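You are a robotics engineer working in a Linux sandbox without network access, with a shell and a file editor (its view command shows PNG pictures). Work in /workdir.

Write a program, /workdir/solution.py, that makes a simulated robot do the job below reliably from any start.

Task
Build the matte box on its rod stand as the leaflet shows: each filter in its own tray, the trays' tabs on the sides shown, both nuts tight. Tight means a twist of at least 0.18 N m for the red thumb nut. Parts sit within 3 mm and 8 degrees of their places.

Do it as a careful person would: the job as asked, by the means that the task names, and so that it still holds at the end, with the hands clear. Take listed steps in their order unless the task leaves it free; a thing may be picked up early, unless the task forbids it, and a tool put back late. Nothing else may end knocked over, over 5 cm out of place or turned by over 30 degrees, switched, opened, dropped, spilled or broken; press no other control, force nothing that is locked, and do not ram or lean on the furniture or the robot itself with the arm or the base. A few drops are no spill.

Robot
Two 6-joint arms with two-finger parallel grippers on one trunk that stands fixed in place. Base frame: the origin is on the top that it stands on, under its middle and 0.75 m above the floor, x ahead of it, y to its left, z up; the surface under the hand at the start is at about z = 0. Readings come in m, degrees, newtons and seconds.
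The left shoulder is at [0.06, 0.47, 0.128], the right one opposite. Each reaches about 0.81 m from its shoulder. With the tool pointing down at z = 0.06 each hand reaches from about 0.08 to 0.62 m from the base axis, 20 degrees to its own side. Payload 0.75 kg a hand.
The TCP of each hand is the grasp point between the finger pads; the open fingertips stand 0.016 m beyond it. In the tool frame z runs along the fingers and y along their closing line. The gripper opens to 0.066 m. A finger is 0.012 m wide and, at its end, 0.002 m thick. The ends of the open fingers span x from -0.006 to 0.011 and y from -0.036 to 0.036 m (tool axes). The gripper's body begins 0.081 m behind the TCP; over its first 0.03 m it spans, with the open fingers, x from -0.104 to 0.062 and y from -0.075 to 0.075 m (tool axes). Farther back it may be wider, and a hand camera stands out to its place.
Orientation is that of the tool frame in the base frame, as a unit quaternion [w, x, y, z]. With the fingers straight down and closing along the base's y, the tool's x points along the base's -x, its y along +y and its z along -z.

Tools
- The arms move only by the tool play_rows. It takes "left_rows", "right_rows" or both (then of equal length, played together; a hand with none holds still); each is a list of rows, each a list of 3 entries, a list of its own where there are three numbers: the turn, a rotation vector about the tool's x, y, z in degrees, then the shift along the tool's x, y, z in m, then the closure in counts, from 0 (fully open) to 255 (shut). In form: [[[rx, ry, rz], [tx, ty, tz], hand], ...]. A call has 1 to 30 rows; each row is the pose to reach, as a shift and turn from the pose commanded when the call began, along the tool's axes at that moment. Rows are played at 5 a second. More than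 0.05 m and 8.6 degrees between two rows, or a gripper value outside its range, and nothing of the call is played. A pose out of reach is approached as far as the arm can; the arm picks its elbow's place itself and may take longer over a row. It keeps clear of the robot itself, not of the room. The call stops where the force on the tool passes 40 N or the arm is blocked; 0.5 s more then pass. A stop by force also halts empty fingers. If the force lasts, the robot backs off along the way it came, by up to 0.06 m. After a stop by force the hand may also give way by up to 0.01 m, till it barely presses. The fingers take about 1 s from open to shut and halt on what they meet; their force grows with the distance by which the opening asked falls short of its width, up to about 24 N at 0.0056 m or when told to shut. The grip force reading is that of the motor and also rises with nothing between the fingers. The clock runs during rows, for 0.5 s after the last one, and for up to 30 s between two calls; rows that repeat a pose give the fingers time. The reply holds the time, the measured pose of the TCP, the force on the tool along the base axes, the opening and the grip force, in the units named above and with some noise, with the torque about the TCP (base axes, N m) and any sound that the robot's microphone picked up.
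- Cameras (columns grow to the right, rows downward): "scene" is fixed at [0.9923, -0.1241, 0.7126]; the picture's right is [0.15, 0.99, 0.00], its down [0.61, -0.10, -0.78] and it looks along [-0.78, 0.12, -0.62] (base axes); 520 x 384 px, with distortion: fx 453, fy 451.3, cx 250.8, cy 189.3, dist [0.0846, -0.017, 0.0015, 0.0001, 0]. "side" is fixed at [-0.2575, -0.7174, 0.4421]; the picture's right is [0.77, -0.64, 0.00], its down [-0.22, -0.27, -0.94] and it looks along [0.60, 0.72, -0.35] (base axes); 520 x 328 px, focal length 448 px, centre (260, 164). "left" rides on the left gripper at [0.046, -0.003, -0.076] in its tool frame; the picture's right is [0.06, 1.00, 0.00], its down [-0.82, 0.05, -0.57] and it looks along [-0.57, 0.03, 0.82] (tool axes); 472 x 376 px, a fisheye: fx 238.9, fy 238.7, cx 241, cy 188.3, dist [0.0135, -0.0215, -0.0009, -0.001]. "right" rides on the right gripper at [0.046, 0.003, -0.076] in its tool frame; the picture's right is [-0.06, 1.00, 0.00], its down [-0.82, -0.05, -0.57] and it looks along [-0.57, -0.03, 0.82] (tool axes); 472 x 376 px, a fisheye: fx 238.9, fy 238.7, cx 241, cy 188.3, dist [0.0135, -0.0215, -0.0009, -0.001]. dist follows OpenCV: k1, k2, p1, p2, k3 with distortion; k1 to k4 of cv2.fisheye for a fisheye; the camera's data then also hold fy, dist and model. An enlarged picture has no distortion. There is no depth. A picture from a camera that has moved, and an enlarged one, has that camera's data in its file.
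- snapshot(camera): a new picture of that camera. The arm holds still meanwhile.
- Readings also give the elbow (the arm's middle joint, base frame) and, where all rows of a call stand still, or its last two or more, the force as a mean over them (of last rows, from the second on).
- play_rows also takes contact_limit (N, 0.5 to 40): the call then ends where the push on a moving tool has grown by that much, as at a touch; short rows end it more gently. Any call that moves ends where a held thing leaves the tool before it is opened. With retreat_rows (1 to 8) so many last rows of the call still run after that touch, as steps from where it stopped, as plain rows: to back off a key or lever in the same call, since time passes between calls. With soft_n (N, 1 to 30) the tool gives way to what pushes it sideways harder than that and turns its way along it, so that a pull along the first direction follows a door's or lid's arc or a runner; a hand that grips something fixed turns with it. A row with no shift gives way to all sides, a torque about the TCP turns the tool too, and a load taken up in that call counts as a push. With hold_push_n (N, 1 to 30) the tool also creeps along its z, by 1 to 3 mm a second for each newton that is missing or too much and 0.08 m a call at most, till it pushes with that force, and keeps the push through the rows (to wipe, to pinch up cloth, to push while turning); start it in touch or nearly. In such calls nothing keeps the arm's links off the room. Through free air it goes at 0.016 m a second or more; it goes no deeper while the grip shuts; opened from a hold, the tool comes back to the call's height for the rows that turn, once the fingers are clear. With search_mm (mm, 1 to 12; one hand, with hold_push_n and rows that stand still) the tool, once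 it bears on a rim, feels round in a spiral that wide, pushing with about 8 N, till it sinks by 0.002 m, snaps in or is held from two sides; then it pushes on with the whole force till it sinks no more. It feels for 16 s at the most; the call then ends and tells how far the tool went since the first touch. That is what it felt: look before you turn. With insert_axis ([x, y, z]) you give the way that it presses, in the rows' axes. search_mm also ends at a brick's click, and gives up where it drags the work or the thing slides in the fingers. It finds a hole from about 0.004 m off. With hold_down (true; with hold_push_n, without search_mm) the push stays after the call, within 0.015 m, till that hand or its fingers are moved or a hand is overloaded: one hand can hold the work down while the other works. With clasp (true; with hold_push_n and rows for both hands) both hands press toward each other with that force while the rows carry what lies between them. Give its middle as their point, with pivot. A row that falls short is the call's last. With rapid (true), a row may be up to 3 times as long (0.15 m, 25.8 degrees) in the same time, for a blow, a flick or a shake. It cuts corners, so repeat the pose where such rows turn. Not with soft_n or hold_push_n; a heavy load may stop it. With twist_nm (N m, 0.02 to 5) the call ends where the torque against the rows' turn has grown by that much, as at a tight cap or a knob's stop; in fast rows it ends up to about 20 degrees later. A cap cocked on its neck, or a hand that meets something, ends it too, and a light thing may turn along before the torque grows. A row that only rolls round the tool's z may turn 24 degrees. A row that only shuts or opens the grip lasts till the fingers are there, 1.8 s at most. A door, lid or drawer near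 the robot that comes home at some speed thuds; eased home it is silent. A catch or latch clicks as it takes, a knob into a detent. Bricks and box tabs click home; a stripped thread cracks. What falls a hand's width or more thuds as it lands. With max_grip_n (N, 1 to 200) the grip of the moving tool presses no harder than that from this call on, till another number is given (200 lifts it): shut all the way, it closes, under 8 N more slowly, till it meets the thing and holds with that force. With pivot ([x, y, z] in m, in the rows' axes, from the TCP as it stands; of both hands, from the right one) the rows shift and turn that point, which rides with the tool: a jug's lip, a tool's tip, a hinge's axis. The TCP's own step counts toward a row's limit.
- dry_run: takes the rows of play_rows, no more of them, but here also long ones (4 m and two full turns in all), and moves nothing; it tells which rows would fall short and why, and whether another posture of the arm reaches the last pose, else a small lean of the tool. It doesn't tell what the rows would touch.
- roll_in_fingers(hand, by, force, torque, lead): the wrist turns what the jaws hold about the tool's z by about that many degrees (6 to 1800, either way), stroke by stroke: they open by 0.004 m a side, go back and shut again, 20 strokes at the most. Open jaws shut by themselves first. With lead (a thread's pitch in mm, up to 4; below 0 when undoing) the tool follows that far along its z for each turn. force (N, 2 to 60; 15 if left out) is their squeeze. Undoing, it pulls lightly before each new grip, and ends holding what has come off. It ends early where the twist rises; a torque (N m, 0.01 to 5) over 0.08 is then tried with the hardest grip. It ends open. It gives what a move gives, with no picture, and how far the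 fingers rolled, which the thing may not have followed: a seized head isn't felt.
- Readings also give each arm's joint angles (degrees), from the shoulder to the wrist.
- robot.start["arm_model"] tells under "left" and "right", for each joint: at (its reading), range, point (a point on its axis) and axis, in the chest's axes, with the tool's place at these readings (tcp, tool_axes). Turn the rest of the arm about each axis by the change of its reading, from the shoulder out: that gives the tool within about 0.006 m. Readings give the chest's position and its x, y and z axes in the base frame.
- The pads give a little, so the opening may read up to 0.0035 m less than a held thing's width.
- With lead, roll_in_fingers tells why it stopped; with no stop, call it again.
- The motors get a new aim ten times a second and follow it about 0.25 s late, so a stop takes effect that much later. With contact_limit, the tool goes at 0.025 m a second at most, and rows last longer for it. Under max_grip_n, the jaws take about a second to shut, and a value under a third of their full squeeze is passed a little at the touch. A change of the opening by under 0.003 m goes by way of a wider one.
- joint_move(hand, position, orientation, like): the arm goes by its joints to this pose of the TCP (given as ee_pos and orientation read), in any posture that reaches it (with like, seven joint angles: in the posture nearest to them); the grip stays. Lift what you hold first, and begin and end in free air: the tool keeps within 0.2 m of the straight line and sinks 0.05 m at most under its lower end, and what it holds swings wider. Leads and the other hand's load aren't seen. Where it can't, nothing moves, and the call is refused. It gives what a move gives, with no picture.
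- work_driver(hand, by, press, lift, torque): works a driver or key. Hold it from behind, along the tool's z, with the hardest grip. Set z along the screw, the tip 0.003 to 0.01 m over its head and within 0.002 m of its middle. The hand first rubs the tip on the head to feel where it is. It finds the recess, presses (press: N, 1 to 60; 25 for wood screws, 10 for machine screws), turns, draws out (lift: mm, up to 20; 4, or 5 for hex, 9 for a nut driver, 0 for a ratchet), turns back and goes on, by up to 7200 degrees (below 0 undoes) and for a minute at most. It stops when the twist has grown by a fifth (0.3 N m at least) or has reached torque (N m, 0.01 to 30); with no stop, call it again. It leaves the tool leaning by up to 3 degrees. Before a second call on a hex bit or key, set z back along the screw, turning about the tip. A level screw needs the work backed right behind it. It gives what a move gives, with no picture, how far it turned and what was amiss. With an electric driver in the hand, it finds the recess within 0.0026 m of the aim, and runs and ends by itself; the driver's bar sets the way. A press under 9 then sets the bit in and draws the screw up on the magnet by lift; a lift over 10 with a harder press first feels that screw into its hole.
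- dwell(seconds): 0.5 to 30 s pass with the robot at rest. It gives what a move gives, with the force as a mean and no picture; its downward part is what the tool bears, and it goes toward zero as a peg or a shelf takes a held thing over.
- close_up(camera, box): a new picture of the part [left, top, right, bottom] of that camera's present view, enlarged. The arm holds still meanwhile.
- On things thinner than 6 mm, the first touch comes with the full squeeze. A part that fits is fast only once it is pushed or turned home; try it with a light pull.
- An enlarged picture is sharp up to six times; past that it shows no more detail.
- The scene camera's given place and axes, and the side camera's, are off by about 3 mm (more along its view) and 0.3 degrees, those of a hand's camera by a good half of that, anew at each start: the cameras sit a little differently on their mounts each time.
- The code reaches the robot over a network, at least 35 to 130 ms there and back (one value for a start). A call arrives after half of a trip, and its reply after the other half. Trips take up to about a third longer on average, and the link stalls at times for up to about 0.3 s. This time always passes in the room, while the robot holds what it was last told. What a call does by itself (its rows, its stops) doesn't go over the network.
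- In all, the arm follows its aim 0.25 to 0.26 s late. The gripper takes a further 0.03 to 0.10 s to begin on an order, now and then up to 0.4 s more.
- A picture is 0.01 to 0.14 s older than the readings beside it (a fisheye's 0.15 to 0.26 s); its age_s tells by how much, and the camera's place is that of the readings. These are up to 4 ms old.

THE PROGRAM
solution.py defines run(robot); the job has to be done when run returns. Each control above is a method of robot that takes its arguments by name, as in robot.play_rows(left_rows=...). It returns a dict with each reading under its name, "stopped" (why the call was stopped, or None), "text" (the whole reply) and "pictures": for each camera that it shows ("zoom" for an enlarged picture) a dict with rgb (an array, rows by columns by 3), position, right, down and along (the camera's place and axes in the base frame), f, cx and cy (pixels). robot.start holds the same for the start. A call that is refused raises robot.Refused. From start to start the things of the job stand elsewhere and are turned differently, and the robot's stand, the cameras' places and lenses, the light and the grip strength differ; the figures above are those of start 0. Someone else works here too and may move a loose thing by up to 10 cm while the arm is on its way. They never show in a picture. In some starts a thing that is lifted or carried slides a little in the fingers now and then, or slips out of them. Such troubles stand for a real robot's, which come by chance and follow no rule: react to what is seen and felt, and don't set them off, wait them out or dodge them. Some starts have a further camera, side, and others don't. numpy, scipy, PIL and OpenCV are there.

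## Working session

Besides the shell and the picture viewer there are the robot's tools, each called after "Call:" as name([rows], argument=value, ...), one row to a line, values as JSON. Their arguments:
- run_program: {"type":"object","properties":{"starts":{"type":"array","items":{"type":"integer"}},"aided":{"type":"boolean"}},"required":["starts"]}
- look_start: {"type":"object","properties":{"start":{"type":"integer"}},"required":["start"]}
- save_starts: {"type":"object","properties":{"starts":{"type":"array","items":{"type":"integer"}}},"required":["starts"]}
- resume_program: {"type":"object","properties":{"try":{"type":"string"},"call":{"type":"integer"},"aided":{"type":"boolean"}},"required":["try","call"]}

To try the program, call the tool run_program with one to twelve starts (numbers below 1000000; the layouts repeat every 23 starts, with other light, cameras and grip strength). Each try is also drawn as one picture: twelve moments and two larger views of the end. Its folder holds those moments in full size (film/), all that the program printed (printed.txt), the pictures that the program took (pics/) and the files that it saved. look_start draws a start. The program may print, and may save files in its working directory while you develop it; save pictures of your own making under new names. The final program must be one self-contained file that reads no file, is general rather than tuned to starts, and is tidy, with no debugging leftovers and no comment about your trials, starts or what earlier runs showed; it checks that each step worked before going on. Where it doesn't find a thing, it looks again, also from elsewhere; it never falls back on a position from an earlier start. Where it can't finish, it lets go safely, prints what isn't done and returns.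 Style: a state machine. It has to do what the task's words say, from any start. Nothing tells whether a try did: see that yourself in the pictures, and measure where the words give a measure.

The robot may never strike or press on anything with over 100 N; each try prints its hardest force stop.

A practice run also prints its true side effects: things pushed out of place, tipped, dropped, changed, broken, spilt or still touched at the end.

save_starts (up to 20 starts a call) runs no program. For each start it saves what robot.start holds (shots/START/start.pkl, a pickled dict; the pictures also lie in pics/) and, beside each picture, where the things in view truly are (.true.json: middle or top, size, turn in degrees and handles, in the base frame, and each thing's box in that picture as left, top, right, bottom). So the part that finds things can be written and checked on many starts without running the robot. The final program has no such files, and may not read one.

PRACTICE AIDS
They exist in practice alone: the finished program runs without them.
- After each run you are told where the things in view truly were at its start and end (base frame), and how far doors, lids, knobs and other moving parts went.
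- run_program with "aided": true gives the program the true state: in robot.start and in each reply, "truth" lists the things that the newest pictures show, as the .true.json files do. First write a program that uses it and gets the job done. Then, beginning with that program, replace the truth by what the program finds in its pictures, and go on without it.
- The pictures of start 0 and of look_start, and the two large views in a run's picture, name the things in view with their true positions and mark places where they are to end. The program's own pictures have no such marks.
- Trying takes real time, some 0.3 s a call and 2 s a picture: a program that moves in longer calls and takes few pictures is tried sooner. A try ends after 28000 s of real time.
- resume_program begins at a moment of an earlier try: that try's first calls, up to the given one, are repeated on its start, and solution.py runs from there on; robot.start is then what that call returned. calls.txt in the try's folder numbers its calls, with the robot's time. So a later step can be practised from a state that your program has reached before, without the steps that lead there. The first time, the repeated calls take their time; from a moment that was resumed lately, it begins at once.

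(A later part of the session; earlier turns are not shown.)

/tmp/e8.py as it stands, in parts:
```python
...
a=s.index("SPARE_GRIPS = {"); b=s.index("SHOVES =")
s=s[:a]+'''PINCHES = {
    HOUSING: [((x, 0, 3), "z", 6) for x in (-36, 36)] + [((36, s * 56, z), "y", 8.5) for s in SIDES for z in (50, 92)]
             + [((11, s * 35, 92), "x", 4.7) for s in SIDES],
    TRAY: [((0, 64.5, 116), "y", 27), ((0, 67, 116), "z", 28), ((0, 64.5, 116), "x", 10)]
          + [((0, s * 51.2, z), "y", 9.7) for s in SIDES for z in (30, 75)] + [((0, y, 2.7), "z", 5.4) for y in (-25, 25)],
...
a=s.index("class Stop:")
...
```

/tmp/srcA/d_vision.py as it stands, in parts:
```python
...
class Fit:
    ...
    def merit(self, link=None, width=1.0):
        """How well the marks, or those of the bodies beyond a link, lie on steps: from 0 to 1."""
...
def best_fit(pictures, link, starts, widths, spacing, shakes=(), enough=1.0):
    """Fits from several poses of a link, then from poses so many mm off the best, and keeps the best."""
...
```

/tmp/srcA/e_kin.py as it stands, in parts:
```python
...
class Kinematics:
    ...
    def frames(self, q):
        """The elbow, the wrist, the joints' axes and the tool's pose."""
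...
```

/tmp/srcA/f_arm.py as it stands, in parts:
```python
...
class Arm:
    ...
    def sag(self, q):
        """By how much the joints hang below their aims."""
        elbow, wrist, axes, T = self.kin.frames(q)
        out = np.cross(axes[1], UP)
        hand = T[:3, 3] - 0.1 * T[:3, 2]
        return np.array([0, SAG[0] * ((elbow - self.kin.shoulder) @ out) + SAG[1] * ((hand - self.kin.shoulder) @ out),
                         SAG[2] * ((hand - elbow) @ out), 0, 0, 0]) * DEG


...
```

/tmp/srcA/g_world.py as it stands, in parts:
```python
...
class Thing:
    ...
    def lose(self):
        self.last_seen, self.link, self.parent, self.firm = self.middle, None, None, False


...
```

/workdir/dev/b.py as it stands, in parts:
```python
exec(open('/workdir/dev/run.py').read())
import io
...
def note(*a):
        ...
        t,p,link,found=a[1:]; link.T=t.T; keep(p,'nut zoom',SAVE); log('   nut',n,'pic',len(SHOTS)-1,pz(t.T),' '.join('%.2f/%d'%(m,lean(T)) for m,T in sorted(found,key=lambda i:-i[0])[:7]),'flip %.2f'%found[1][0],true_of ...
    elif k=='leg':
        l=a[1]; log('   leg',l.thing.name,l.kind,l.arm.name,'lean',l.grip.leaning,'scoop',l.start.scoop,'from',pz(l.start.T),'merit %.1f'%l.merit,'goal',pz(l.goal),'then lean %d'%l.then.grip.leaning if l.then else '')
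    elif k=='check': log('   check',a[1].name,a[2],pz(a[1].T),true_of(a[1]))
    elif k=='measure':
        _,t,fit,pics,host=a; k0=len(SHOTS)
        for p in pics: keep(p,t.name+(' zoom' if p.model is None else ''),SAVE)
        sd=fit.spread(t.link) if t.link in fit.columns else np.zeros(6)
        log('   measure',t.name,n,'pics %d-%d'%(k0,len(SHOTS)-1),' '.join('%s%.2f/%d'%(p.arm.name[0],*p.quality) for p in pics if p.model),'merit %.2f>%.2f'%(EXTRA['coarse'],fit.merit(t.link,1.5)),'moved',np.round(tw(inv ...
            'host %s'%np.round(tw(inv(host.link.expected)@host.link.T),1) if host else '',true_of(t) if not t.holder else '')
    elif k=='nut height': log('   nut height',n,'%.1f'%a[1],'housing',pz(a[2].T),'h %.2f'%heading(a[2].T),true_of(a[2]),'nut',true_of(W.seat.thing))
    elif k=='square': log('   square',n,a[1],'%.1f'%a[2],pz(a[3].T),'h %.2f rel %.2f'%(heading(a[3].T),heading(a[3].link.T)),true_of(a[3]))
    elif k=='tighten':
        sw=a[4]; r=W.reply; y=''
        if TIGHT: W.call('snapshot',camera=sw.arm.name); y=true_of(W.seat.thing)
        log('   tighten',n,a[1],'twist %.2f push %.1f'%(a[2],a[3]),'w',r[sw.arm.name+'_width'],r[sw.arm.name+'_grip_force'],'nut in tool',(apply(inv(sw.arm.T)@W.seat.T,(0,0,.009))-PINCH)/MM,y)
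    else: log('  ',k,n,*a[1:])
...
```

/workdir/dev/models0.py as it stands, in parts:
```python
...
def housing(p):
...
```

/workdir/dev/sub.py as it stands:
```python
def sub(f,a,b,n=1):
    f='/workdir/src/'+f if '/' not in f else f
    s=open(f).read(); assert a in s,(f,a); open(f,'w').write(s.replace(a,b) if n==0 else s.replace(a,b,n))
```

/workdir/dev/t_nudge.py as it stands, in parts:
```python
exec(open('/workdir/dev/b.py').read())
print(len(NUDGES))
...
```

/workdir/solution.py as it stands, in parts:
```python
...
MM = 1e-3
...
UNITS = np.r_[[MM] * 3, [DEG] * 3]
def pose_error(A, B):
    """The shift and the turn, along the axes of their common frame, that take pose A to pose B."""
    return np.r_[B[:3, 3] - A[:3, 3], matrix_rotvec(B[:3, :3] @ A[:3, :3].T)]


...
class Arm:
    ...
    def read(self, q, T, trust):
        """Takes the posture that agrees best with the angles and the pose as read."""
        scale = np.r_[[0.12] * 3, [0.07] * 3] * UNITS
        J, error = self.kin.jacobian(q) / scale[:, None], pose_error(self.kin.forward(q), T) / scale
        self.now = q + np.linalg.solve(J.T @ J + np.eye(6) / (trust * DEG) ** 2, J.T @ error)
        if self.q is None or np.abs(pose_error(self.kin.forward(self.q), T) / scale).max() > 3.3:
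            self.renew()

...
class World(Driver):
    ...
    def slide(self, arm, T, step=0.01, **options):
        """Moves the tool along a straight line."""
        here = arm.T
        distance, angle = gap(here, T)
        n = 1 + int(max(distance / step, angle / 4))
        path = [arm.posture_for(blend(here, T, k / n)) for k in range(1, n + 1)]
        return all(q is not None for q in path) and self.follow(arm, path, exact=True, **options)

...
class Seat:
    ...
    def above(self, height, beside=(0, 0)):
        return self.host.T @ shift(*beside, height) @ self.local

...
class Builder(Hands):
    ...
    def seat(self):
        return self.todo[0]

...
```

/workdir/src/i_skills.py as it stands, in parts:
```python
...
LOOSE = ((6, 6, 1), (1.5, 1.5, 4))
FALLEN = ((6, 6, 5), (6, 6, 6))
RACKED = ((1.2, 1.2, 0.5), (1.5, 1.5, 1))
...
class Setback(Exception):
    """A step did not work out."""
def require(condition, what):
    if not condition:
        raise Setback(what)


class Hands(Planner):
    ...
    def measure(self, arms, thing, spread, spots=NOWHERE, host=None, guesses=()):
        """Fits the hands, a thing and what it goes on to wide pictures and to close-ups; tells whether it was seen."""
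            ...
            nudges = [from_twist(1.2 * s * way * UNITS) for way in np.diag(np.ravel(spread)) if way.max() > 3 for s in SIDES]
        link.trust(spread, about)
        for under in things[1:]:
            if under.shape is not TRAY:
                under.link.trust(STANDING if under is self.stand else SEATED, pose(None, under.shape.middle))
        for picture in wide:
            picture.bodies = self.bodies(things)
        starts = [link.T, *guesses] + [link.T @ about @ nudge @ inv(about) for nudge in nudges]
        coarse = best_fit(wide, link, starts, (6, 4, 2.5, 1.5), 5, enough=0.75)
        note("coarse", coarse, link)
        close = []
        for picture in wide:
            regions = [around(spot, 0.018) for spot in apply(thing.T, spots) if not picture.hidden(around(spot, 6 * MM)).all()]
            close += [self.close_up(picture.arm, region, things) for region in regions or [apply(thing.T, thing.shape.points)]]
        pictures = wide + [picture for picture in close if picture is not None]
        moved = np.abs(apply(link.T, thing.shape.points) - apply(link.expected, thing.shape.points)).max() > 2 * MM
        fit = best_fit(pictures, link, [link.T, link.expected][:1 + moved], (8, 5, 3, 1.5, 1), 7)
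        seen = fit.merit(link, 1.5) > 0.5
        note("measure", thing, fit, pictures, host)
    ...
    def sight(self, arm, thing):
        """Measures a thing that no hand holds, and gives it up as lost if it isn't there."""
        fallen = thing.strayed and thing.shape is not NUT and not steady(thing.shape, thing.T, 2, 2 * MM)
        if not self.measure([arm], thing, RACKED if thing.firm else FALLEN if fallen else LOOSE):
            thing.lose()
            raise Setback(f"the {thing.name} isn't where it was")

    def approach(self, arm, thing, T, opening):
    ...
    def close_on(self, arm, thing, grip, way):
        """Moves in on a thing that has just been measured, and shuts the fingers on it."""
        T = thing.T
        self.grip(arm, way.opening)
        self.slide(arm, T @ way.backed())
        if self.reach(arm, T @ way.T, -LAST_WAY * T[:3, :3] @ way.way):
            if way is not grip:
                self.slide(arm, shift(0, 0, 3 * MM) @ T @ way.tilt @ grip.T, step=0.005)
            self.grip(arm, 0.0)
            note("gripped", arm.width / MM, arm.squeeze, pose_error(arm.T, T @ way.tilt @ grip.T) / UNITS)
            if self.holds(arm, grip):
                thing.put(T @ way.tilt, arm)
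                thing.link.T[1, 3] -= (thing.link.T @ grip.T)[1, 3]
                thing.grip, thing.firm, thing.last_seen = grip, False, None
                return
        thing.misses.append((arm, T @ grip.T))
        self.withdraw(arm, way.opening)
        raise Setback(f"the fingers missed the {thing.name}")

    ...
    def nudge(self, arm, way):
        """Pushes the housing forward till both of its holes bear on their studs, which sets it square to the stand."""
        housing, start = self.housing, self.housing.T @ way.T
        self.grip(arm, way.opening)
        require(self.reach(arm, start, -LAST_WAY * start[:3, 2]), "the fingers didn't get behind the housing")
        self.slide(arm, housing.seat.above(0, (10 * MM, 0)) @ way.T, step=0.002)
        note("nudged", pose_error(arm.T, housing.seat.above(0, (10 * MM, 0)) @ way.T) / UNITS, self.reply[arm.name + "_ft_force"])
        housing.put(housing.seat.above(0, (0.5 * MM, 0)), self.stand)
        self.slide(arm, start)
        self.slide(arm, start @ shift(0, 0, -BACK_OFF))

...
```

```bash
cd /workdir && python3 - <<'EOF'
import sys; sys.path.insert(0,'/workdir/dev')
from sub import sub
sub('i_skills.py','''        self.slide(arm, housing.seat.above(0, (10 * MM, 0)) @ way.T, step=0.002)
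        note("nudged", pose_error(arm.T, housing.seat.above(0, (10 * MM, 0)) @ way.T) / UNITS, self.reply[arm.name + "_ft_force"])
''','''        self.slide(arm, housing.seat.above(0, (9 * MM, 0)) @ way.T, step=0.002)
''')
EOF
python3 build.py; python3 - <<'EOF'
import ast,re,collections
s=open('/workdir/solution.py').read(); t=ast.parse(s)
words=collections.Counter(re.findall(r'[A-Za-z_]\w*',s))
for n in ast.walk(t):
    names=[]
    if isinstance(n,(ast.FunctionDef,ast.ClassDef)): names=[n.name]
    elif isinstance(n,ast.Name) and isinstance(n.ctx,ast.Store): names=[n.id]
    elif isinstance(n,ast.Attribute) and isinstance(n.ctx,ast.Store): names=[n.attr]
    elif isinstance(n,(ast.Import,ast.ImportFrom)): names=[(a.asname or a.name) for a in n.names]
    elif isinstance(n,ast.arg): names=[n.arg]
    for x in names:
        if words[x]==1 and not x.startswith('on_') and not x.startswith('__'): print('unused',x,n.lineno)
for f in ast.walk(t):
    if isinstance(f,ast.FunctionDef):
        st={n.id for n in ast.walk(f) if isinstance(n,ast.Name) and isinstance(n.ctx,ast.Store)}|{a.arg for a in f.args.args}
        ld={n.id for n in ast.walk(f) if isinstance(n,ast.Name) and isinstance(n.ctx,ast.Load)}
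        u=st-ld-{'_','self'}
        if u: print(f.name,u)
print(max(map(len,s.split('\n'))), 'note(' in s, re.findall(r'open\(|pickle|truth',s))
EOF
sed -n 1,32p solution.py; grep -n "#" solution.py | grep -v "# ----" ; cat src/gg_find.py
```

```text
2745 lines
unused REST 2523
unused PASS 2524
unused coarse 2194
unused squeeze 833
sag {'wrist'}
measure {'coarse'}
145 False []
"""Builds a matte box on its rod stand with two arms.

The kit's parts and the robot are modelled as solids. Fitting their edges to the hand cameras' pictures tells where
the parts lie and where the soft arms truly are. A planner picks the hand and the grip for each carry, and a state
machine (Builder, at the end) goes through the leaflet's steps, checks each, and recovers from what went amiss.
"""

from contextlib import suppress
from enum import Enum, auto
from functools import cache, cached_property
from itertools import product

import cv2
import numpy as np
from scipy.sparse.csgraph import dijkstra
from scipy.spatial import ConvexHull
from scipy.spatial.distance import cdist
from scipy.spatial.transform import Rotation

MM = 1e-3
DEG = np.pi / 180
UP = np.array([0.0, 0.0, 1.0])


# ---------------------------------------------------------------- poses (4 x 4 matrices)

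def unit(v):
    v = np.asarray(v, float)
    return v / (np.linalg.norm(v, axis=-1, keepdims=True) + 1e-12)


def pose(rotation=None, position=(0, 0, 0)):
274:# A part's frame has its origin under its middle, z up, and x toward the front of the finished matte box.
275:# The board's frame has its origin in the middle of its top, and x toward the leaflet.


# ---------------------------------------------------------------- finding the loose things

BENCH = (-0.33, 0.15, -0.43, 0.43)
FLAG_POSTURES = [turn("y", a) for a in (24, 35)]
NUT_POSTURES = [np.eye(4), turn("y", 180)] + [turn("z", a) @ turn("y", b) for b in (90, 55, 25) for a in range(0, 360, 45)]
ASKEW = [turn("y", b) @ turn("z", a) for b in range(22, 180, 22) for a in np.arange(0, 359, 360 / round(12 * np.sin(b * DEG)))]


@cache
def resting(shape, margin=12):
    """The turns in which a shape stays on level ground when that is tipped by this angle, the most upright first."""
    points = shape.points - shape.samples.mean(0)
    tips = [np.eye(4)] + [turn(axis, a) for axis in "xy" for a in (-margin, margin)]
    turns = [swing_onto(down, -UP) for down in np.unique(ConvexHull(points).equations[:, :3].round(4), axis=0)]
    return sorted((R for R in turns if np.argmax([apply(tip @ R, points)[:, 2].min() for tip in tips]) == 0), key=lean)


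def lying(shape, R, x, y):
    """The pose of a shape that is turned so and touches the ground with its middle over this place."""
    T = shift(x, y) @ R @ shift(*-shape.middle)
    points = apply(T, shape.samples)
    return shift(0, 0, (ground(points) - points[:, 2]).max()) @ T


def settled(shape, T, within=np.inf):
    """The pose put exactly on the ground if it is that near, and on a face if it nearly lies on one."""
    R = pose(T[:3, :3])
    for face in [np.eye(4)] + resting(shape) * (shape not in (NUT, FLAG)):
        up = R[:3, :3] @ face[2, :3]
        if up[2] > np.cos((6 if shape is NUT else 2.5) * DEG):
            R = swing_onto(up, UP) @ R
    level = lying(shape, R, *apply(T, shape.middle)[:2])
    return level if abs(apply(level, shape.middle)[2] - apply(T, shape.middle)[2]) < within else T


def steady(shape, T, degrees, height):
    """Whether a shape lies on the ground on one of its faces, to within an angle and a height."""
    points = apply(T, shape.samples)
    level = max(R[2, :3] @ T[2, :3] for R in resting(shape, 2)) > np.cos(degrees * DEG)
    return level and (points[:, 2] - ground(points, -0.005)).min() < height


def on_level(picture, uv, height):
    """Where the rays through these pixels meet a level plane."""
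    rays, eye = picture.rays(uv), picture.T[:3, 3]
    return eye + rays * ((eye[2] - height) / np.maximum(-rays[:, 2:], 0.05))


def mask_known(picture):
    """Marks the pixels that are free of known things and of the far room, those that are clear of any known edge as
    well, and those that are odd in colour for the board or the table."""
    def whole(mask):
        return np.kron(mask.reshape(uv.shape[:2]), np.ones((3, 3), np.uint8))[:height, :width]

    width, height = picture.size
    uv = np.stack(np.meshgrid(np.arange(1, width + 1, 3), np.arange(1, height + 1, 3)), -1)
    points = on_level(picture, uv, MM)
    free = picture.inside(uv.reshape(-1, 2), 1) & (np.linalg.norm(points - picture.T[:3, 3], axis=1) < 0.75)
    free[free] = ~picture.hidden(points[free])
    levels = np.array([ground(on_level(picture, uv, level), rim) for level, rim in product((0, TABLE), (-0.003, 0.001))])
    grounds = [cv2.erode(whole(free & (levels == level).all(0)), np.ones((7, 7), np.uint8), borderValue=0) > 0 for level in (0, TABLE)]
    picture.free, picture.clear, picture.odd = whole(free) > 0, grounds[0] | grounds[1], np.zeros((height, width), bool)
    for part in grounds:
        colours = np.log(picture.image[part] + 10)
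        tint = colours - np.median(colours, 0) if part.any() else colours
        picture.odd[part] = (tint.mean(1) < -0.4) | (np.ptp(tint, axis=1) > 0.16)
    picture.maps.clear()


def strange_edges(picture):
    """Points just over the board at which the picture shows an edge that nothing known explains."""
    v, u = np.nonzero((cv2.Canny(picture.image.astype(np.uint8), 45, 90) > 0) & picture.clear)
    return on_level(picture, np.c_[np.r_[0, u], np.r_[0, v]], 0.035)


def red_pixels(picture):
    r, g, b = picture.image.transpose(2, 0, 1)
    return (r - g > 0.27 * r + 8) & (g - b < 0.4 * (r - g))


def silhouette(picture, shape, T):
    mask = np.zeros(picture.rgb.shape[:2], np.uint8)
    for piece in shape.pieces:
        cv2.fillConvexPoly(mask, cv2.convexHull(np.round(picture.pixels(apply(T, piece.points))).astype(np.int32)), 1)
    return mask > 0


def oddness(pictures, shape, T):
    """From 0 to 1: whether the pictures show enough of something that isn't the ground where this shape would be."""
    odd, clear = np.zeros(2)
    for p in pictures:
        drawn = silhouette(p, shape, T) * (np.linalg.norm(p.T[:3, 3] - apply(T, shape.middle)) / p.focal[0]) ** 2
        odd, clear = odd + drawn[p.odd].sum(), clear + drawn[p.clear].sum()
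    return min(1.0, odd / max(0.5 * clear, 0.001))


class Finder(World):
    def cells(self, x0, x1, y0, y1, step=0.03):
        """Places just over the ground at which a loose thing could lie."""
        cells = np.array(list(product(np.arange(x0, x1, step), np.arange(y0, y1, step), [0.015])))
        solids = [(t.shape, t.T) for t in self.things if t is not self.board] + self.trunk
        return cells[np.min([shape.distance(apply(inv(T), cells)) for shape, T in solids], 0) > 5 * MM]

    def outlooks(self, arm, cells, reach):
        """Postures high over the table, each with the cells that the camera sees from there."""
        obstacles, shoulder = self.obstacles(arm, alone=True), apply(arm.base, arm.kin.shoulder)
        things = [Body(t.shape, [Link(t.T)]) for t in self.things if t is not self.board and t.holder is None]
        for azimuth, out, leaning in product(range(-100, 101, 20), (0.14, 0.24, 0.34, 0.44, 0.52), (0, 25)):
            T = shift(*shoulder[:2], 0.235) @ turn("z", azimuth) @ shift(out) @ turn("y", -leaning) @ pose(DOWN)
            q = arm.posture_for(T, exact=False)
            if arm.kin.ease(q) > 4 and obstacles.clearance(self.moving(arm, q, OPEN, load=False)) >= 0.025:
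                fingers = [Body(shape, [Link(P)]) for shape, P in arm.parts(q, OPEN)[:2]]
                view = Picture(arm.lens, [Link(T), arm.mount], things + fingers)
                seen = view.inside(view.pixels(cells), 25) & (np.linalg.norm(cells - view.T[:3, 3], axis=1) < reach)
                seen[seen] = ~view.hidden(cells[seen])
                yield arm, q, seen

    def overview(self, arm):
        """A picture that keeps its place when the arm moves on."""
        picture = self.orient(arm)
        picture.chain = [Link(arm.tool.T, (1.5, 0.3) if picture.sure else arm.spread), arm.mount]
        note("scan", picture)
        return picture

    def scan(self, cells, pictures, reach, most):
        """Adds pictures from new places above until most of these cells have been seen."""
        need = np.ones(len(cells), bool)
        options = [option for arm in self.arms if not self.held(arm) for option in self.outlooks(arm, cells, reach)]
        for _ in range(most):
            options = [(arm, q, seen) for arm, q, seen in options if (need & seen).mean() > 0.02
                       and all(gap(arm.model(q) @ arm.mount.T, p.T)[0] > 0.07 for p in pictures)]
            if not options or need.mean() < 0.1:
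                break
            gains = [(need & seen).sum() * (1 - 0.08 * np.abs(q - arm.now).max()) for arm, q, seen in options]
            arm, q, seen = options.pop(int(np.argmax(gains)))
            self.grip(arm, OPEN)
            if self.visit(arm, q):
                pictures.append(self.overview(arm))
                need[seen] &= pictures[-1].hidden(cells[seen])

    def busy_tiles(self, pictures, region):
        """The middles of the tiles of a region that show strange edges, those with the most first."""
        x0, x1, y0, y1 = region
        tiles = np.array(list(product(np.arange(x0 + 0.045, x1, 0.09), np.arange(y0 + 0.045, y1, 0.09))))
        lengths = np.zeros(len(tiles))
        for picture in pictures:
            mask_known(picture)
            points = strange_edges(picture)
            pitch = np.linalg.norm(points - picture.T[:3, 3], axis=1) / picture.focal[0]
            nearness = np.exp(-(np.linalg.norm(tiles[:, None] - points[:, :2], axis=2) / 0.08) ** 4)
            lengths = np.maximum(lengths, nearness @ pitch)
        return [tiles[k] for k in np.argsort(-lengths) if lengths[k] > 0.09]

    def could_lie(self, shape, T):
        """Whether a shape in this pose sinks into nothing, and either lies on the ground or leans on something."""
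        others = self.obstacles(self.left, [self.board], alone=True)
        points = apply(T, shape.samples)
        height, room = (points[:, 2] - ground(points, -0.005)).min(), others.clearance([(shape, T)], floor=-1)
        return height > -0.015 and room > -0.012 and (room < 0.012 or steady(shape, T, 15, 0.012))

    def recognise(self, shape, pictures, searches, fallen):
        """The pose at which a shape fits the pictures best, and how well. A search is a place and the turns to try there."""
        link, found = Link(np.eye(4)), []
        others = {p: [Body(b.shape, b.chain, False) for b in p.bodies] for p in pictures}

        def views(point):
            def shown(p):
                u, v = np.clip(p.pixels(around(point, 0.04)) + 0.5, 0, p.size - 1).astype(int).T
                return p.free[v, u].mean() / np.linalg.norm(p.T[:3, 3] - point)
            return [p for p in sorted(pictures, key=shown)[-3:] if shown(p) > 0.5]

        for (x, y), postures in searches:
            near = views(np.array([x, y, shape.middle[2]]))
            for p in near:
                p.bodies = [Body(shape, [link])]
            poses = [lying(shape, turn("z", a) @ R, x, y) for R in postures for a in range(0, 360, 12)]
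            found += search(near, link, poses, 0.1, 0.005, 6)[:12 + 30 * fallen]
        best = (0.0, None)
        for T in distinct(sorted(found, key=lambda item: -item[0]), shape, 0.02, 5 + 7 * fallen):
            middle = apply(T, shape.middle)
            near = views(middle)
            for p in near:
                p.bodies = others[p] + [Body(shape, [link])]
            link.T = T = lying(shape, pose(T[:3, :3]), *middle[:2])
            link.trust(((15, 15, 8 + 10 * fallen), 8 + 6 * fallen), pose(T[:3, :3].T, shape.middle))
            over_edge = np.ptp(ground(apply(T, shape.points), -0.01)) > 0
            tips = [turn(axis, a) for axis in "xy" for a in (-9, 9)] * bool(over_edge or fallen)
            starts = [T] + [lying(shape, tip @ pose(T[:3, :3]), *middle[:2]) for tip in tips] + [shift(0, 0, 0.02) @ T] * fallen
            fit = best_fit(near, link, starts, (7, 4, 2.5, 1.5), 6, enough=0.74 + 0.1 * fallen)
            merit = fit.merit(link) * min(1.0, fit.support(link)[1] / 50)
            if fallen:
                merit *= oddness(near, shape, link.T) * self.could_lie(shape, link.T)
            note("candidate", link.T, merit, fit.support(link))
            best = max(best, (merit, link.T), key=lambda item: item[0])
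        for p in pictures:
            p.bodies = others[p]
        return best

    def red_places(self, pictures, anywhere):
        """Where something red of a nut's size lies on the ground, or else on anything; the surest first."""
        sightings, distances = [], np.arange(0.05, 0.75, MM)
        for picture in pictures:
            _, _, stats, centres = cv2.connectedComponentsWithStats((red_pixels(picture) & (picture.free | anywhere)).astype(np.uint8))
            for area, centre in zip(stats[1:, cv2.CC_STAT_AREA], centres[1:]):
                sizes = area * (distances / picture.focal[0]) ** 2 / (np.pi * 0.013 ** 2)
                if sizes[-1] > 0.2:
                    feet = picture.T[:3, 3] + picture.rays(centre) * distances[:, None] - 8 * MM * UP
                    borne = feet[:, 2] < ground(feet)
                    for thing in self.things if anywhere else ():
                        borne |= (thing is not self.leaflet) & (thing.shape.distance(apply(inv(thing.T), feet)) < 0)
                    sightings += [(min(sizes[k], 1) / distances[k], feet[k]) for k in np.flatnonzero(borne[1:] > borne[:-1])
                                  if 0.2 < sizes[k] < 2 and feet[k, 0] < BENCH[1] + 0.05 and not picture.hidden(feet[k:k + 1] + 8 * MM * UP)[0]]
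        known = [nut.middle for nut in self.nuts if nut.link is not None]
        places = [(sum(other * np.exp(-(np.linalg.norm(near - foot) / 0.01) ** 2) for other, near in sightings) + weight, foot)
                  for weight, foot in sightings if all(np.linalg.norm(foot + 8 * MM * UP - middle) > 0.024 for middle in known)]
        return [foot for _, foot in sorted(places, key=lambda item: -item[0])]

    def spot(self, thing, pictures, tiles):
        """How surely the pictures show a thing in one of these tiles, and its pose. One that has strayed is seen from near as well."""
        if thing.shape is NUT:
            places = self.red_places(pictures, thing.strayed)
            return (1.0, shift(*places[0])) if places else (0.0, None)
        postures = [np.eye(4)] + FLAG_POSTURES * (thing.shape is FLAG) + resting(thing.shape, 2) * thing.strayed
        searches = [(tile, postures + ASKEW * (thing.strayed and k < 3)) for k, tile in enumerate(tiles)]
        merit, T = self.recognise(thing.shape, pictures, searches, thing.strayed)
        if not thing.strayed or merit < 0.3:
            return merit, T
        for swings in ((0, 25, -25), (60, 45, 80, 100), (-60, -45, -80, -100)):
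            thing.put(T)
            arm = self.look_at(thing, (45, 58, 33, 70), (0.2, 0.25, 0.3), swings)
            thing.link = None
            if arm is not None:
                pictures.append(self.overview(arm))
                mask_known(pictures[-1])
        return self.recognise(thing.shape, pictures, [(apply(T, thing.shape.middle)[:2], [pose(T[:3, :3])] + postures + ASKEW)], True)

    def find(self, things, region):
        """Looks over a region, and again from other places, till these things are found; tells whether all are."""
        pictures, cells = [], self.cells(*region)
        for attempt in range(3):
            self.scan(cells, pictures, 0.38 if attempt else 0.47, 3 if attempt else 7)
            for thing in [thing for thing in things if thing.link is None]:
                merit, T = self.spot(thing, pictures, self.busy_tiles(pictures, region)[:10 + 4 * attempt])
                note("found", thing, merit, T)
                if merit > 0.6:
                    thing.put(settled(thing.shape, T, 0.004 if thing.strayed else np.inf))
                    for picture in pictures:
                        picture.bodies.append(Body(thing.shape, thing.chain, False))
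            if all(thing.link is not None for thing in things):
                return True
            tiles, cells = self.busy_tiles(pictures, region)[:5], self.cells(*region)
            if tiles and not attempt and any(t.link is None and t.shape is not NUT for t in things):
                cells = cells[np.linalg.norm(cells[:, None, :2] - tiles, axis=2).min(1) < 0.08]
        return False

    def look_at(self, thing, dips, distances, swings=(0, 30, -30, 60, -60, 90, -90)):
        """Brings a free hand's camera to where it sees a thing; gives that arm, or None."""
        seen = apply(thing.T, thing.shape.middle + 0.4 * (around((0, 0, 0), 1) * (thing.shape.high - thing.shape.low)))
        for arm in sorted(self.arms, key=lambda arm: np.linalg.norm(apply(arm.base, arm.kin.shoulder) - thing.middle)):
            out = thing.middle - apply(arm.base, arm.kin.shoulder)
            wishes = [(np.arctan2(out[1], out[0]) / DEG + swing, dip, distance, 0) for distance in distances for dip in dips for swing in swings]
            if self.held(arm) is None and self.visit(arm, self.view_posture(arm, thing.middle, wishes, seen, but=thing)):
                self.grip(arm, OPEN)
                return arm
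        return None

    def posture_of_nut(self, arm, nut):
        """Finds in a close-up how a nut lies; tells whether it is there."""
        self.orient(arm)
        picture = self.close_up(arm, around(nut.middle, 0.032))
        if picture is None:
            return False
        count, labels, stats, centres = cv2.connectedComponentsWithStats(red_pixels(picture).astype(np.uint8))
        area = np.pi * (0.013 * picture.focal[0] / np.linalg.norm(nut.middle - picture.T[:3, 3])) ** 2
        blobs = [k for k in range(1, count) if stats[k, cv2.CC_STAT_AREA] > 0.25 * area]
        if not blobs:
            return False
        k = min(blobs, key=lambda k: np.linalg.norm(centres[k] - picture.pixels(nut.middle)))
        blob = cv2.fillConvexPoly(np.zeros(labels.shape, np.uint8), cv2.convexHull(cv2.findNonZero((labels == k).astype(np.uint8))), 1) > 0
        link, found, points = Link(np.eye(4)), [], apply(nut.T, NUT.points)
        perch = (points[:, 2] - ground(points)).min()
        perch = shift(0, 0, perch if perch > 4 * MM else 0)
        picture.chain = [Link(picture.T)]
        picture.bodies = [Body(b.shape, b.chain, False) for b in picture.bodies if nut.link not in b.chain] + [Body(NUT, [link])]
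        for R in NUT_POSTURES:
            link.T = nut.T
            for _ in range(2):
                link.T = perch @ lying(NUT, R, *on_level(picture, centres[k], apply(link.T, NUT.middle)[2])[0, :2])
            link.trust(((5, 5, 1.5), 10), pose(link.T[:3, :3].T, NUT.middle))
            fit = Fit([picture], (14, 8, 4, 2), 7)
            drawn = silhouette(picture, NUT, link.T)
            found.append((fit.merit(link, 2) + (drawn & blob).sum() / (drawn | blob).sum(), link.T))
        merit, T = max(found, key=lambda item: item[0])
        nut.put(perch @ settled(NUT, T))
        note("nut", nut, picture, link, found)
        return merit > 1.2
```

```bash
cd /workdir && cat build.py; grep -n "squeeze" src/*.py | cut -c1-170; python3 - <<'EOF'
import sys; sys.path.insert(0,'/workdir/dev')
from sub import sub
sub('f_arm.py','''        elbow, wrist, axes, T = self.kin.frames(q)
        out =''','''        elbow, _, axes, T = self.kin.frames(q)
        out =''')
sub('i_skills.py','''        if not self.measure([arm], thing, RACKED if thing.firm else FALLEN if fallen else LOOSE):
            thing.lose()
            raise Setback(f"the {thing.name} isn't where it was")
''','''        seen = self.measure([arm], thing, RACKED if thing.firm else FALLEN if fallen else LOOSE)
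        if not seen and thing.seat is None:
            thing.lose()
        require(seen, f"the {thing.name} isn't where it was")
''')
sub('i_skills.py','''        coarse = best_fit(wide, link, starts, (6, 4, 2.5, 1.5), 5, enough=0.75)
        note("coarse", coarse, link)
''','''        best_fit(wide, link, starts, (6, 4, 2.5, 1.5), 5, enough=0.75)
''')
sub('i_skills.py','arm.width / MM, arm.squeeze, pose_error','arm.width / MM, pose_error')
s=open('/workdir/dev/b.py').read()
s=s.replace("'merit %.2f>%.2f'%(EXTRA['coarse'],fit.merit(t.link,1.5))","'merit %.2f'%fit.merit(t.link,1.5)")
open('/workdir/dev/b.py','w').write(s)
EOF
```

```text
"""src/*.py -> solution.py"""
import glob,re,sys
s=''.join(open(f).read() for f in sorted(glob.glob('/workdir/src/*.py')))
s=re.sub(r'\n\ndef note\(\*words\):\n    pass\n','\n\n',s)
s=re.sub(r'(?m)^ *note\(.*\)\n','',s)
def rep(a,b):
    global s
    assert a in s,a
    s=s.replace(a,b)
rep('''        rows = [row for k, piece in enumerate(self.pieces) if piece.drawn for row in self._edges_of(k, piece)]
        for k, (a, b) in enumerate(self.lines):''','''        rows = [row for piece in self.pieces if piece.drawn for row in self._edges_of(piece)]
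        for a, b in self.lines:''')
rep(", FLAT, (-1, k, 0, 0.0, 1.0)))",", FLAT))"); rep(', "kind", "source")',', "kind")'); rep("def _edges_of(self, index, piece)","def _edges_of(self, piece)")
rep("else FLAT, (index, i, j, s0, s1))","else FLAT)")
rep("self.index, self.part, self.outline = index, part[keep], outline[index]","self.outline = outline[index]")
rep("self.data, self.rgb = data, np.asarray(data[\"rgb\"])","self.rgb = np.asarray(data[\"rgb\"])")
s=re.sub(r'\n*\n(# -{60,})',r'\n\n\n\1',s); s=re.sub(r'\n{4,}','\n\n\n',s)
s=open('/workdir/header.txt').read()+s
assert 'note(' not in s
compile(s,'solution.py','exec'); open(sys.argv[1] if len(sys.argv)>1 else '/workdir/solution.py','w').write(s); print(s.count('\n'),'lines')
src/f_arm.py:46:        self.width, self.squeeze = reply[self.name + "_width"], reply[self.name + "_grip_force"]
src/i_skills.py:136:            note("gripped", arm.width / MM, arm.squeeze, pose_error(arm.T, T @ way.tilt @ grip.T) / UNITS)
```

```bash
cd /workdir && python3 - <<'EOF'
import sys; sys.path.insert(0,'/workdir/dev')
from sub import sub
sub('f_arm.py','self.width, self.squeeze = reply[self.name + "_width"], reply[self.name + "_grip_force"]','self.width = reply[self.name + "_width"]')
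EOF
grep -n squeeze dev/b.py; python3 build.py && python3 -c "
import time;t=time.time();exec(open('/workdir/solution.py').read());print('import',round(time.time()-t,1))" && timeout 200 python3 dev/t_re.py 35 53 466 498 "np.eye(4)" 2>&1 | tail -3 | cut -c1-200; cp solution.py old/sol_0040.py; cp -r src old/src_0040
```

```text
2746 lines
import 1.5
   check orange filter [-0.65  0.34  0.74 -0.5   0.34  0.67] (-110.7 -20.6 52.2 h90 l0.2) 
    0 s  orange filter: in its place
State.PLAN
```

Call:
run_program(starts=[93,94,95,108])

```text
start 93: the program ran to its end; ended at 1575 s after 688 calls; force stops 0; side effects: none; picture: runs/040_start93/film.png
truly, at the start (base frame, m): filter housing middle [0.431, 0.291, 0.062], turned 137.0 degrees; blue filter tray middle [0.256, 0.08, 0.076], turned -90.0 degrees; yellow filter tray middle [0.234, 0.138, 0.076], turned 90.0 degrees; grey square filter middle [0.245, 0.242, 0.061], turned -90.0 degrees; orange square filter middle [0.245, 0.192, 0.061], turned -90.0 degrees; lens hood middle [0.183, -0.308, 0.072], turned 167.0 degrees; top flag middle [0.44, -0.404, 0.027], turned 72.0 degrees; red thumb nut middle [0.38, -0.103, 0.018], turned -100.0 degrees; red thumb nut middle [0.383, -0.019, 0.018], turned -116.0 degrees; rod stand middle [0.295, -0.075, 0.042], turned -90.0 degrees; matte box kit board middle [0.405, -0.07, 0.024], turned -90.0 degrees; matte box leaflet middle [0.566, -0.07, 0.144], turned -90.0 degrees
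truly, at the end (base frame, m): filter housing middle [0.295, -0.057, 0.104], turned -90.0 degrees; blue filter tray middle [0.306, -0.076, 0.122], turned -90.0 degrees; yellow filter tray middle [0.284, -0.09, 0.122], turned 90.0 degrees; grey square filter middle [0.296, -0.076, 0.113], turned -90.0 degrees; orange square filter middle [0.296, -0.091, 0.113], turned 90.0 degrees; lens hood middle [0.296, -0.131, 0.118], turned -90.0 degrees; top flag middle [0.296, -0.172, 0.185], turned -90.0 degrees; red thumb nut middle [0.323, -0.025, 0.064], turned 5.0 degrees; red thumb nut middle [0.267, -0.025, 0.064], turned -167.0 degrees
   87 s  housing: fit with the left hand
  273 s  housing: in its place
  273 s  first nut: rest with the right hand
  344 s  first nut: fit with the left hand
  721 s  first nut: in its place
  721 s  second nut: fit with the left hand
 1034 s  second nut: in its place
 1034 s  blue tray: fit with the right hand
 1111 s  blue tray: in its place
 1111 s  grey filter: pass with the left hand
 1227 s  grey filter: in its place
 1227 s  yellow tray: fit with the right hand
 1307 s  yellow tray: in its place
 1307 s  orange filter: pass with the left hand
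 1414 s  orange filter: in its place
 1414 s  hood: fit with the right hand
 1485 s  hood: in its place
 1485 s  flag: fit with the right hand
 1558 s  flag: in its place
The matte box is built.

start 94: the program ran to its end; ended at 1614 s after 681 calls; force stops 0; side effects: none; picture: runs/040_start94/film.png
truly, at the start (base frame, m): filter housing middle [0.456, 0.271, 0.059], turned -81.0 degrees; blue filter tray middle [0.306, 0.03, 0.076], turned -90.0 degrees; yellow filter tray middle [0.284, 0.088, 0.076], turned 90.0 degrees; grey square filter middle [0.295, 0.192, 0.061], turned -90.0 degrees; orange square filter middle [0.295, 0.142, 0.061], turned -90.0 degrees; lens hood middle [0.155, -0.272, 0.069], turned -126.0 degrees; top flag middle [0.366, -0.38, 0.018], turned -48.0 degrees; red thumb nut middle [0.236, -0.377, 0.018], turned -173.0 degrees; red thumb nut middle [0.439, -0.108, 0.018], turned 33.0 degrees; rod stand middle [0.345, -0.125, 0.042], turned -90.0 degrees; matte box kit board middle [0.455, -0.12, 0.024], turned -90.0 degrees; matte box leaflet middle [0.616, -0.12, 0.144], turned -90.0 degrees
truly, at the end (base frame, m): filter housing middle [0.344, -0.108, 0.104], turned -90.0 degrees; blue filter tray middle [0.355, -0.127, 0.122], turned -90.0 degrees; yellow filter tray middle [0.333, -0.141, 0.122], turned 90.0 degrees; grey square filter middle [0.343, -0.127, 0.113], turned 90.0 degrees; orange square filter middle [0.344, -0.141, 0.113], turned 90.0 degrees; lens hood middle [0.343, -0.182, 0.118], turned -90.0 degrees; top flag middle [0.343, -0.222, 0.185], turned -90.0 degrees; red thumb nut middle [0.317, -0.075, 0.064], turned -13.0 degrees; red thumb nut middle [0.373, -0.075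, 0.064], turned -127.0 degrees
   72 s  housing: rest with the left hand
  106 s  housing: fit with the right hand
  176 s  housing: in its place
  176 s  first nut: rest with the right hand
  242 s  first nut: fit with the right hand
  671 s  first nut: in its place
  671 s  second nut: fit with the right hand
  992 s  second nut: in its place
  992 s  blue tray: fit with the right hand
 1069 s  blue tray: in its place
 1069 s  grey filter: pass with the left hand
 1190 s  grey filter: in its place
 1190 s  yellow tray: fit with the right hand
 1275 s  yellow tray: in its place
 1275 s  orange filter: pass with the left hand
 1401 s  orange filter: in its place
 1401 s  hood: fit with the right hand
 1501 s  hood: in its place
 1501 s  flag: fit with the right hand
 1595 s  flag: in its place
The matte box is built.

start 95: the program ran to its end; ended at 304 s after 112 calls; force stops 0; side effects: none; picture: runs/040_start95/film.png
truly, at the start (base frame, m): filter housing middle [0.429, 0.28, 0.064], turned -80.0 degrees; blue filter tray middle [0.206, 0.13, 0.076], turned -90.0 degrees; yellow filter tray middle [0.184, 0.188, 0.076], turned 90.0 degrees; grey square filter middle [0.195, 0.292, 0.061], turned -90.0 degrees; orange square filter middle [0.195, 0.242, 0.061], turned -90.0 degrees; lens hood middle [0.074, -0.238, 0.067], turned 33.0 degrees; top flag middle [0.346, -0.391, 0.009], turned -114.0 degrees; red thumb nut middle [0.161, -0.023, 0.018], turned -130.0 degrees; red thumb nut middle [0.216, -0.173, 0.018], turned 95.0 degrees; rod stand middle [0.245, -0.025, 0.042], turned -90.0 degrees; matte box kit board middle [0.355, -0.02, 0.024], turned -90.0 degrees; matte box leaflet middle [0.516, -0.02, 0.144], turned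 -90.0 degrees
truly, at the end (base frame, m): filter housing middle [0.244, -0.008, 0.104], turned -90.0 degrees; blue filter tray middle [0.206, 0.13, 0.076], turned -90.0 degrees; yellow filter tray middle [0.184, 0.188, 0.076], turned 90.0 degrees; grey square filter middle [0.195, 0.292, 0.061], turned -90.0 degrees; orange square filter middle [0.195, 0.242, 0.061], turned -90.0 degrees; lens hood middle [0.074, -0.238, 0.067], turned 33.0 degrees; top flag middle [0.346, -0.391, 0.009], turned -114.0 degrees; red thumb nut middle [0.142, -0.089, 0.018], turned -101.0 degrees; red thumb nut middle [0.216, -0.173, 0.018], turned 95.0 degrees; rod stand middle [0.245, -0.025, 0.042], turned -90.0 degrees; matte box kit board middle [0.355, -0.02, 0.024], turned -90.0 degrees; matte box leaflet middle [0.516, -0.02, 0.144], turned -90.0 degrees
   72 s  first nut: rest with the right hand
   96 s  setback in TAKE: the first nut isn't where it was
  119 s  housing: fit with the left hand
  245 s  housing: in its place
  245 s  first nut: fit with the left hand
  287 s  setback in FIT: the left arm found no way
  287 s  setback in FIT: the left arm found no way
  287 s  setback in FIT: the left arm found no way
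  287 s  setback in PUT_ASIDE: the left arm found no way
  287 s  setback in FIT: the left arm found no way
  287 s  setback in FIT: the left arm found no way
  287 s  setback in PUT_ASIDE: the left arm found no way
  287 s  setback in FIT: the left arm found no way
  287 s  setback in FIT: the left arm found no way
  287 s  setback in PUT_ASIDE: the left arm found no way
Stopped: the left arm found no way. Not done: first nut, second nut, blue tray, grey filter, yellow tray, orange filter, hood, flag.

start 108: the program ran to its end; ended at 1508 s after 657 calls; force stops 0; side effects: none; picture: runs/040_start108/film.png
truly, at the start (base frame, m): filter housing middle [0.473, 0.276, 0.064], turned -131.0 degrees; blue filter tray middle [0.306, 0.08, 0.076], turned -90.0 degrees; yellow filter tray middle [0.284, 0.138, 0.076], turned 90.0 degrees; grey square filter middle [0.295, 0.242, 0.061], turned -90.0 degrees; orange square filter middle [0.295, 0.192, 0.061], turned -90.0 degrees; lens hood middle [0.264, -0.363, 0.072], turned -156.0 degrees; top flag middle [0.502, -0.408, 0.024], turned 156.0 degrees; red thumb nut middle [0.418, 0.168, 0.018], turned -166.0 degrees; red thumb nut middle [0.451, -0.087, 0.018], turned 113.0 degrees; rod stand middle [0.345, -0.075, 0.042], turned -90.0 degrees; matte box kit board middle [0.455, -0.07, 0.024], turned -90.0 degrees; matte box leaflet middle [0.616, -0.07, 0.144], turned -90.0 degrees
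truly, at the end (base frame, m): filter housing middle [0.345, -0.057, 0.104], turned -90.0 degrees; blue filter tray middle [0.355, -0.076, 0.122], turned -90.0 degrees; yellow filter tray middle [0.334, -0.091, 0.122], turned 90.0 degrees; grey square filter middle [0.344, -0.077, 0.113], turned 90.0 degrees; orange square filter middle [0.345, -0.09, 0.113], turned 90.0 degrees; lens hood middle [0.345, -0.131, 0.118], turned -90.0 degrees; top flag middle [0.346, -0.172, 0.185], turned -90.0 degrees; red thumb nut middle [0.317, -0.025, 0.064], turned -125.0 degrees; red thumb nut middle [0.373, -0.025, 0.064], turned -25.0 degrees
   70 s  housing: fit with the left hand
  110 s  setback in FIT: the housing's place is out of reach
  110 s  setback in FIT: the housing's place is out of reach
  110 s  setback in FIT: the housing's place is out of reach
  139 s  first nut: rest with the right hand
  195 s  housing: fit with the right hand
  250 s  housing: in its place
  250 s  first nut: fit with the left hand
  629 s  first nut: in its place
  629 s  second nut: fit with the left hand
  952 s  second nut: in its place
  952 s  blue tray: fit with the right hand
 1028 s  blue tray: in its place
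 1028 s  grey filter: pass with the left hand
 1146 s  grey filter: in its place
 1146 s  yellow tray: fit with the right hand
 1229 s  yellow tray: in its place
 1229 s  orange filter: pass with the left hand
 1351 s  orange filter: in its place
 1351 s  hood: fit with the right hand
 1419 s  hood: in its place
 1419 s  flag: fit with the right hand
 1490 s  flag: in its place
The matte box is built.
```

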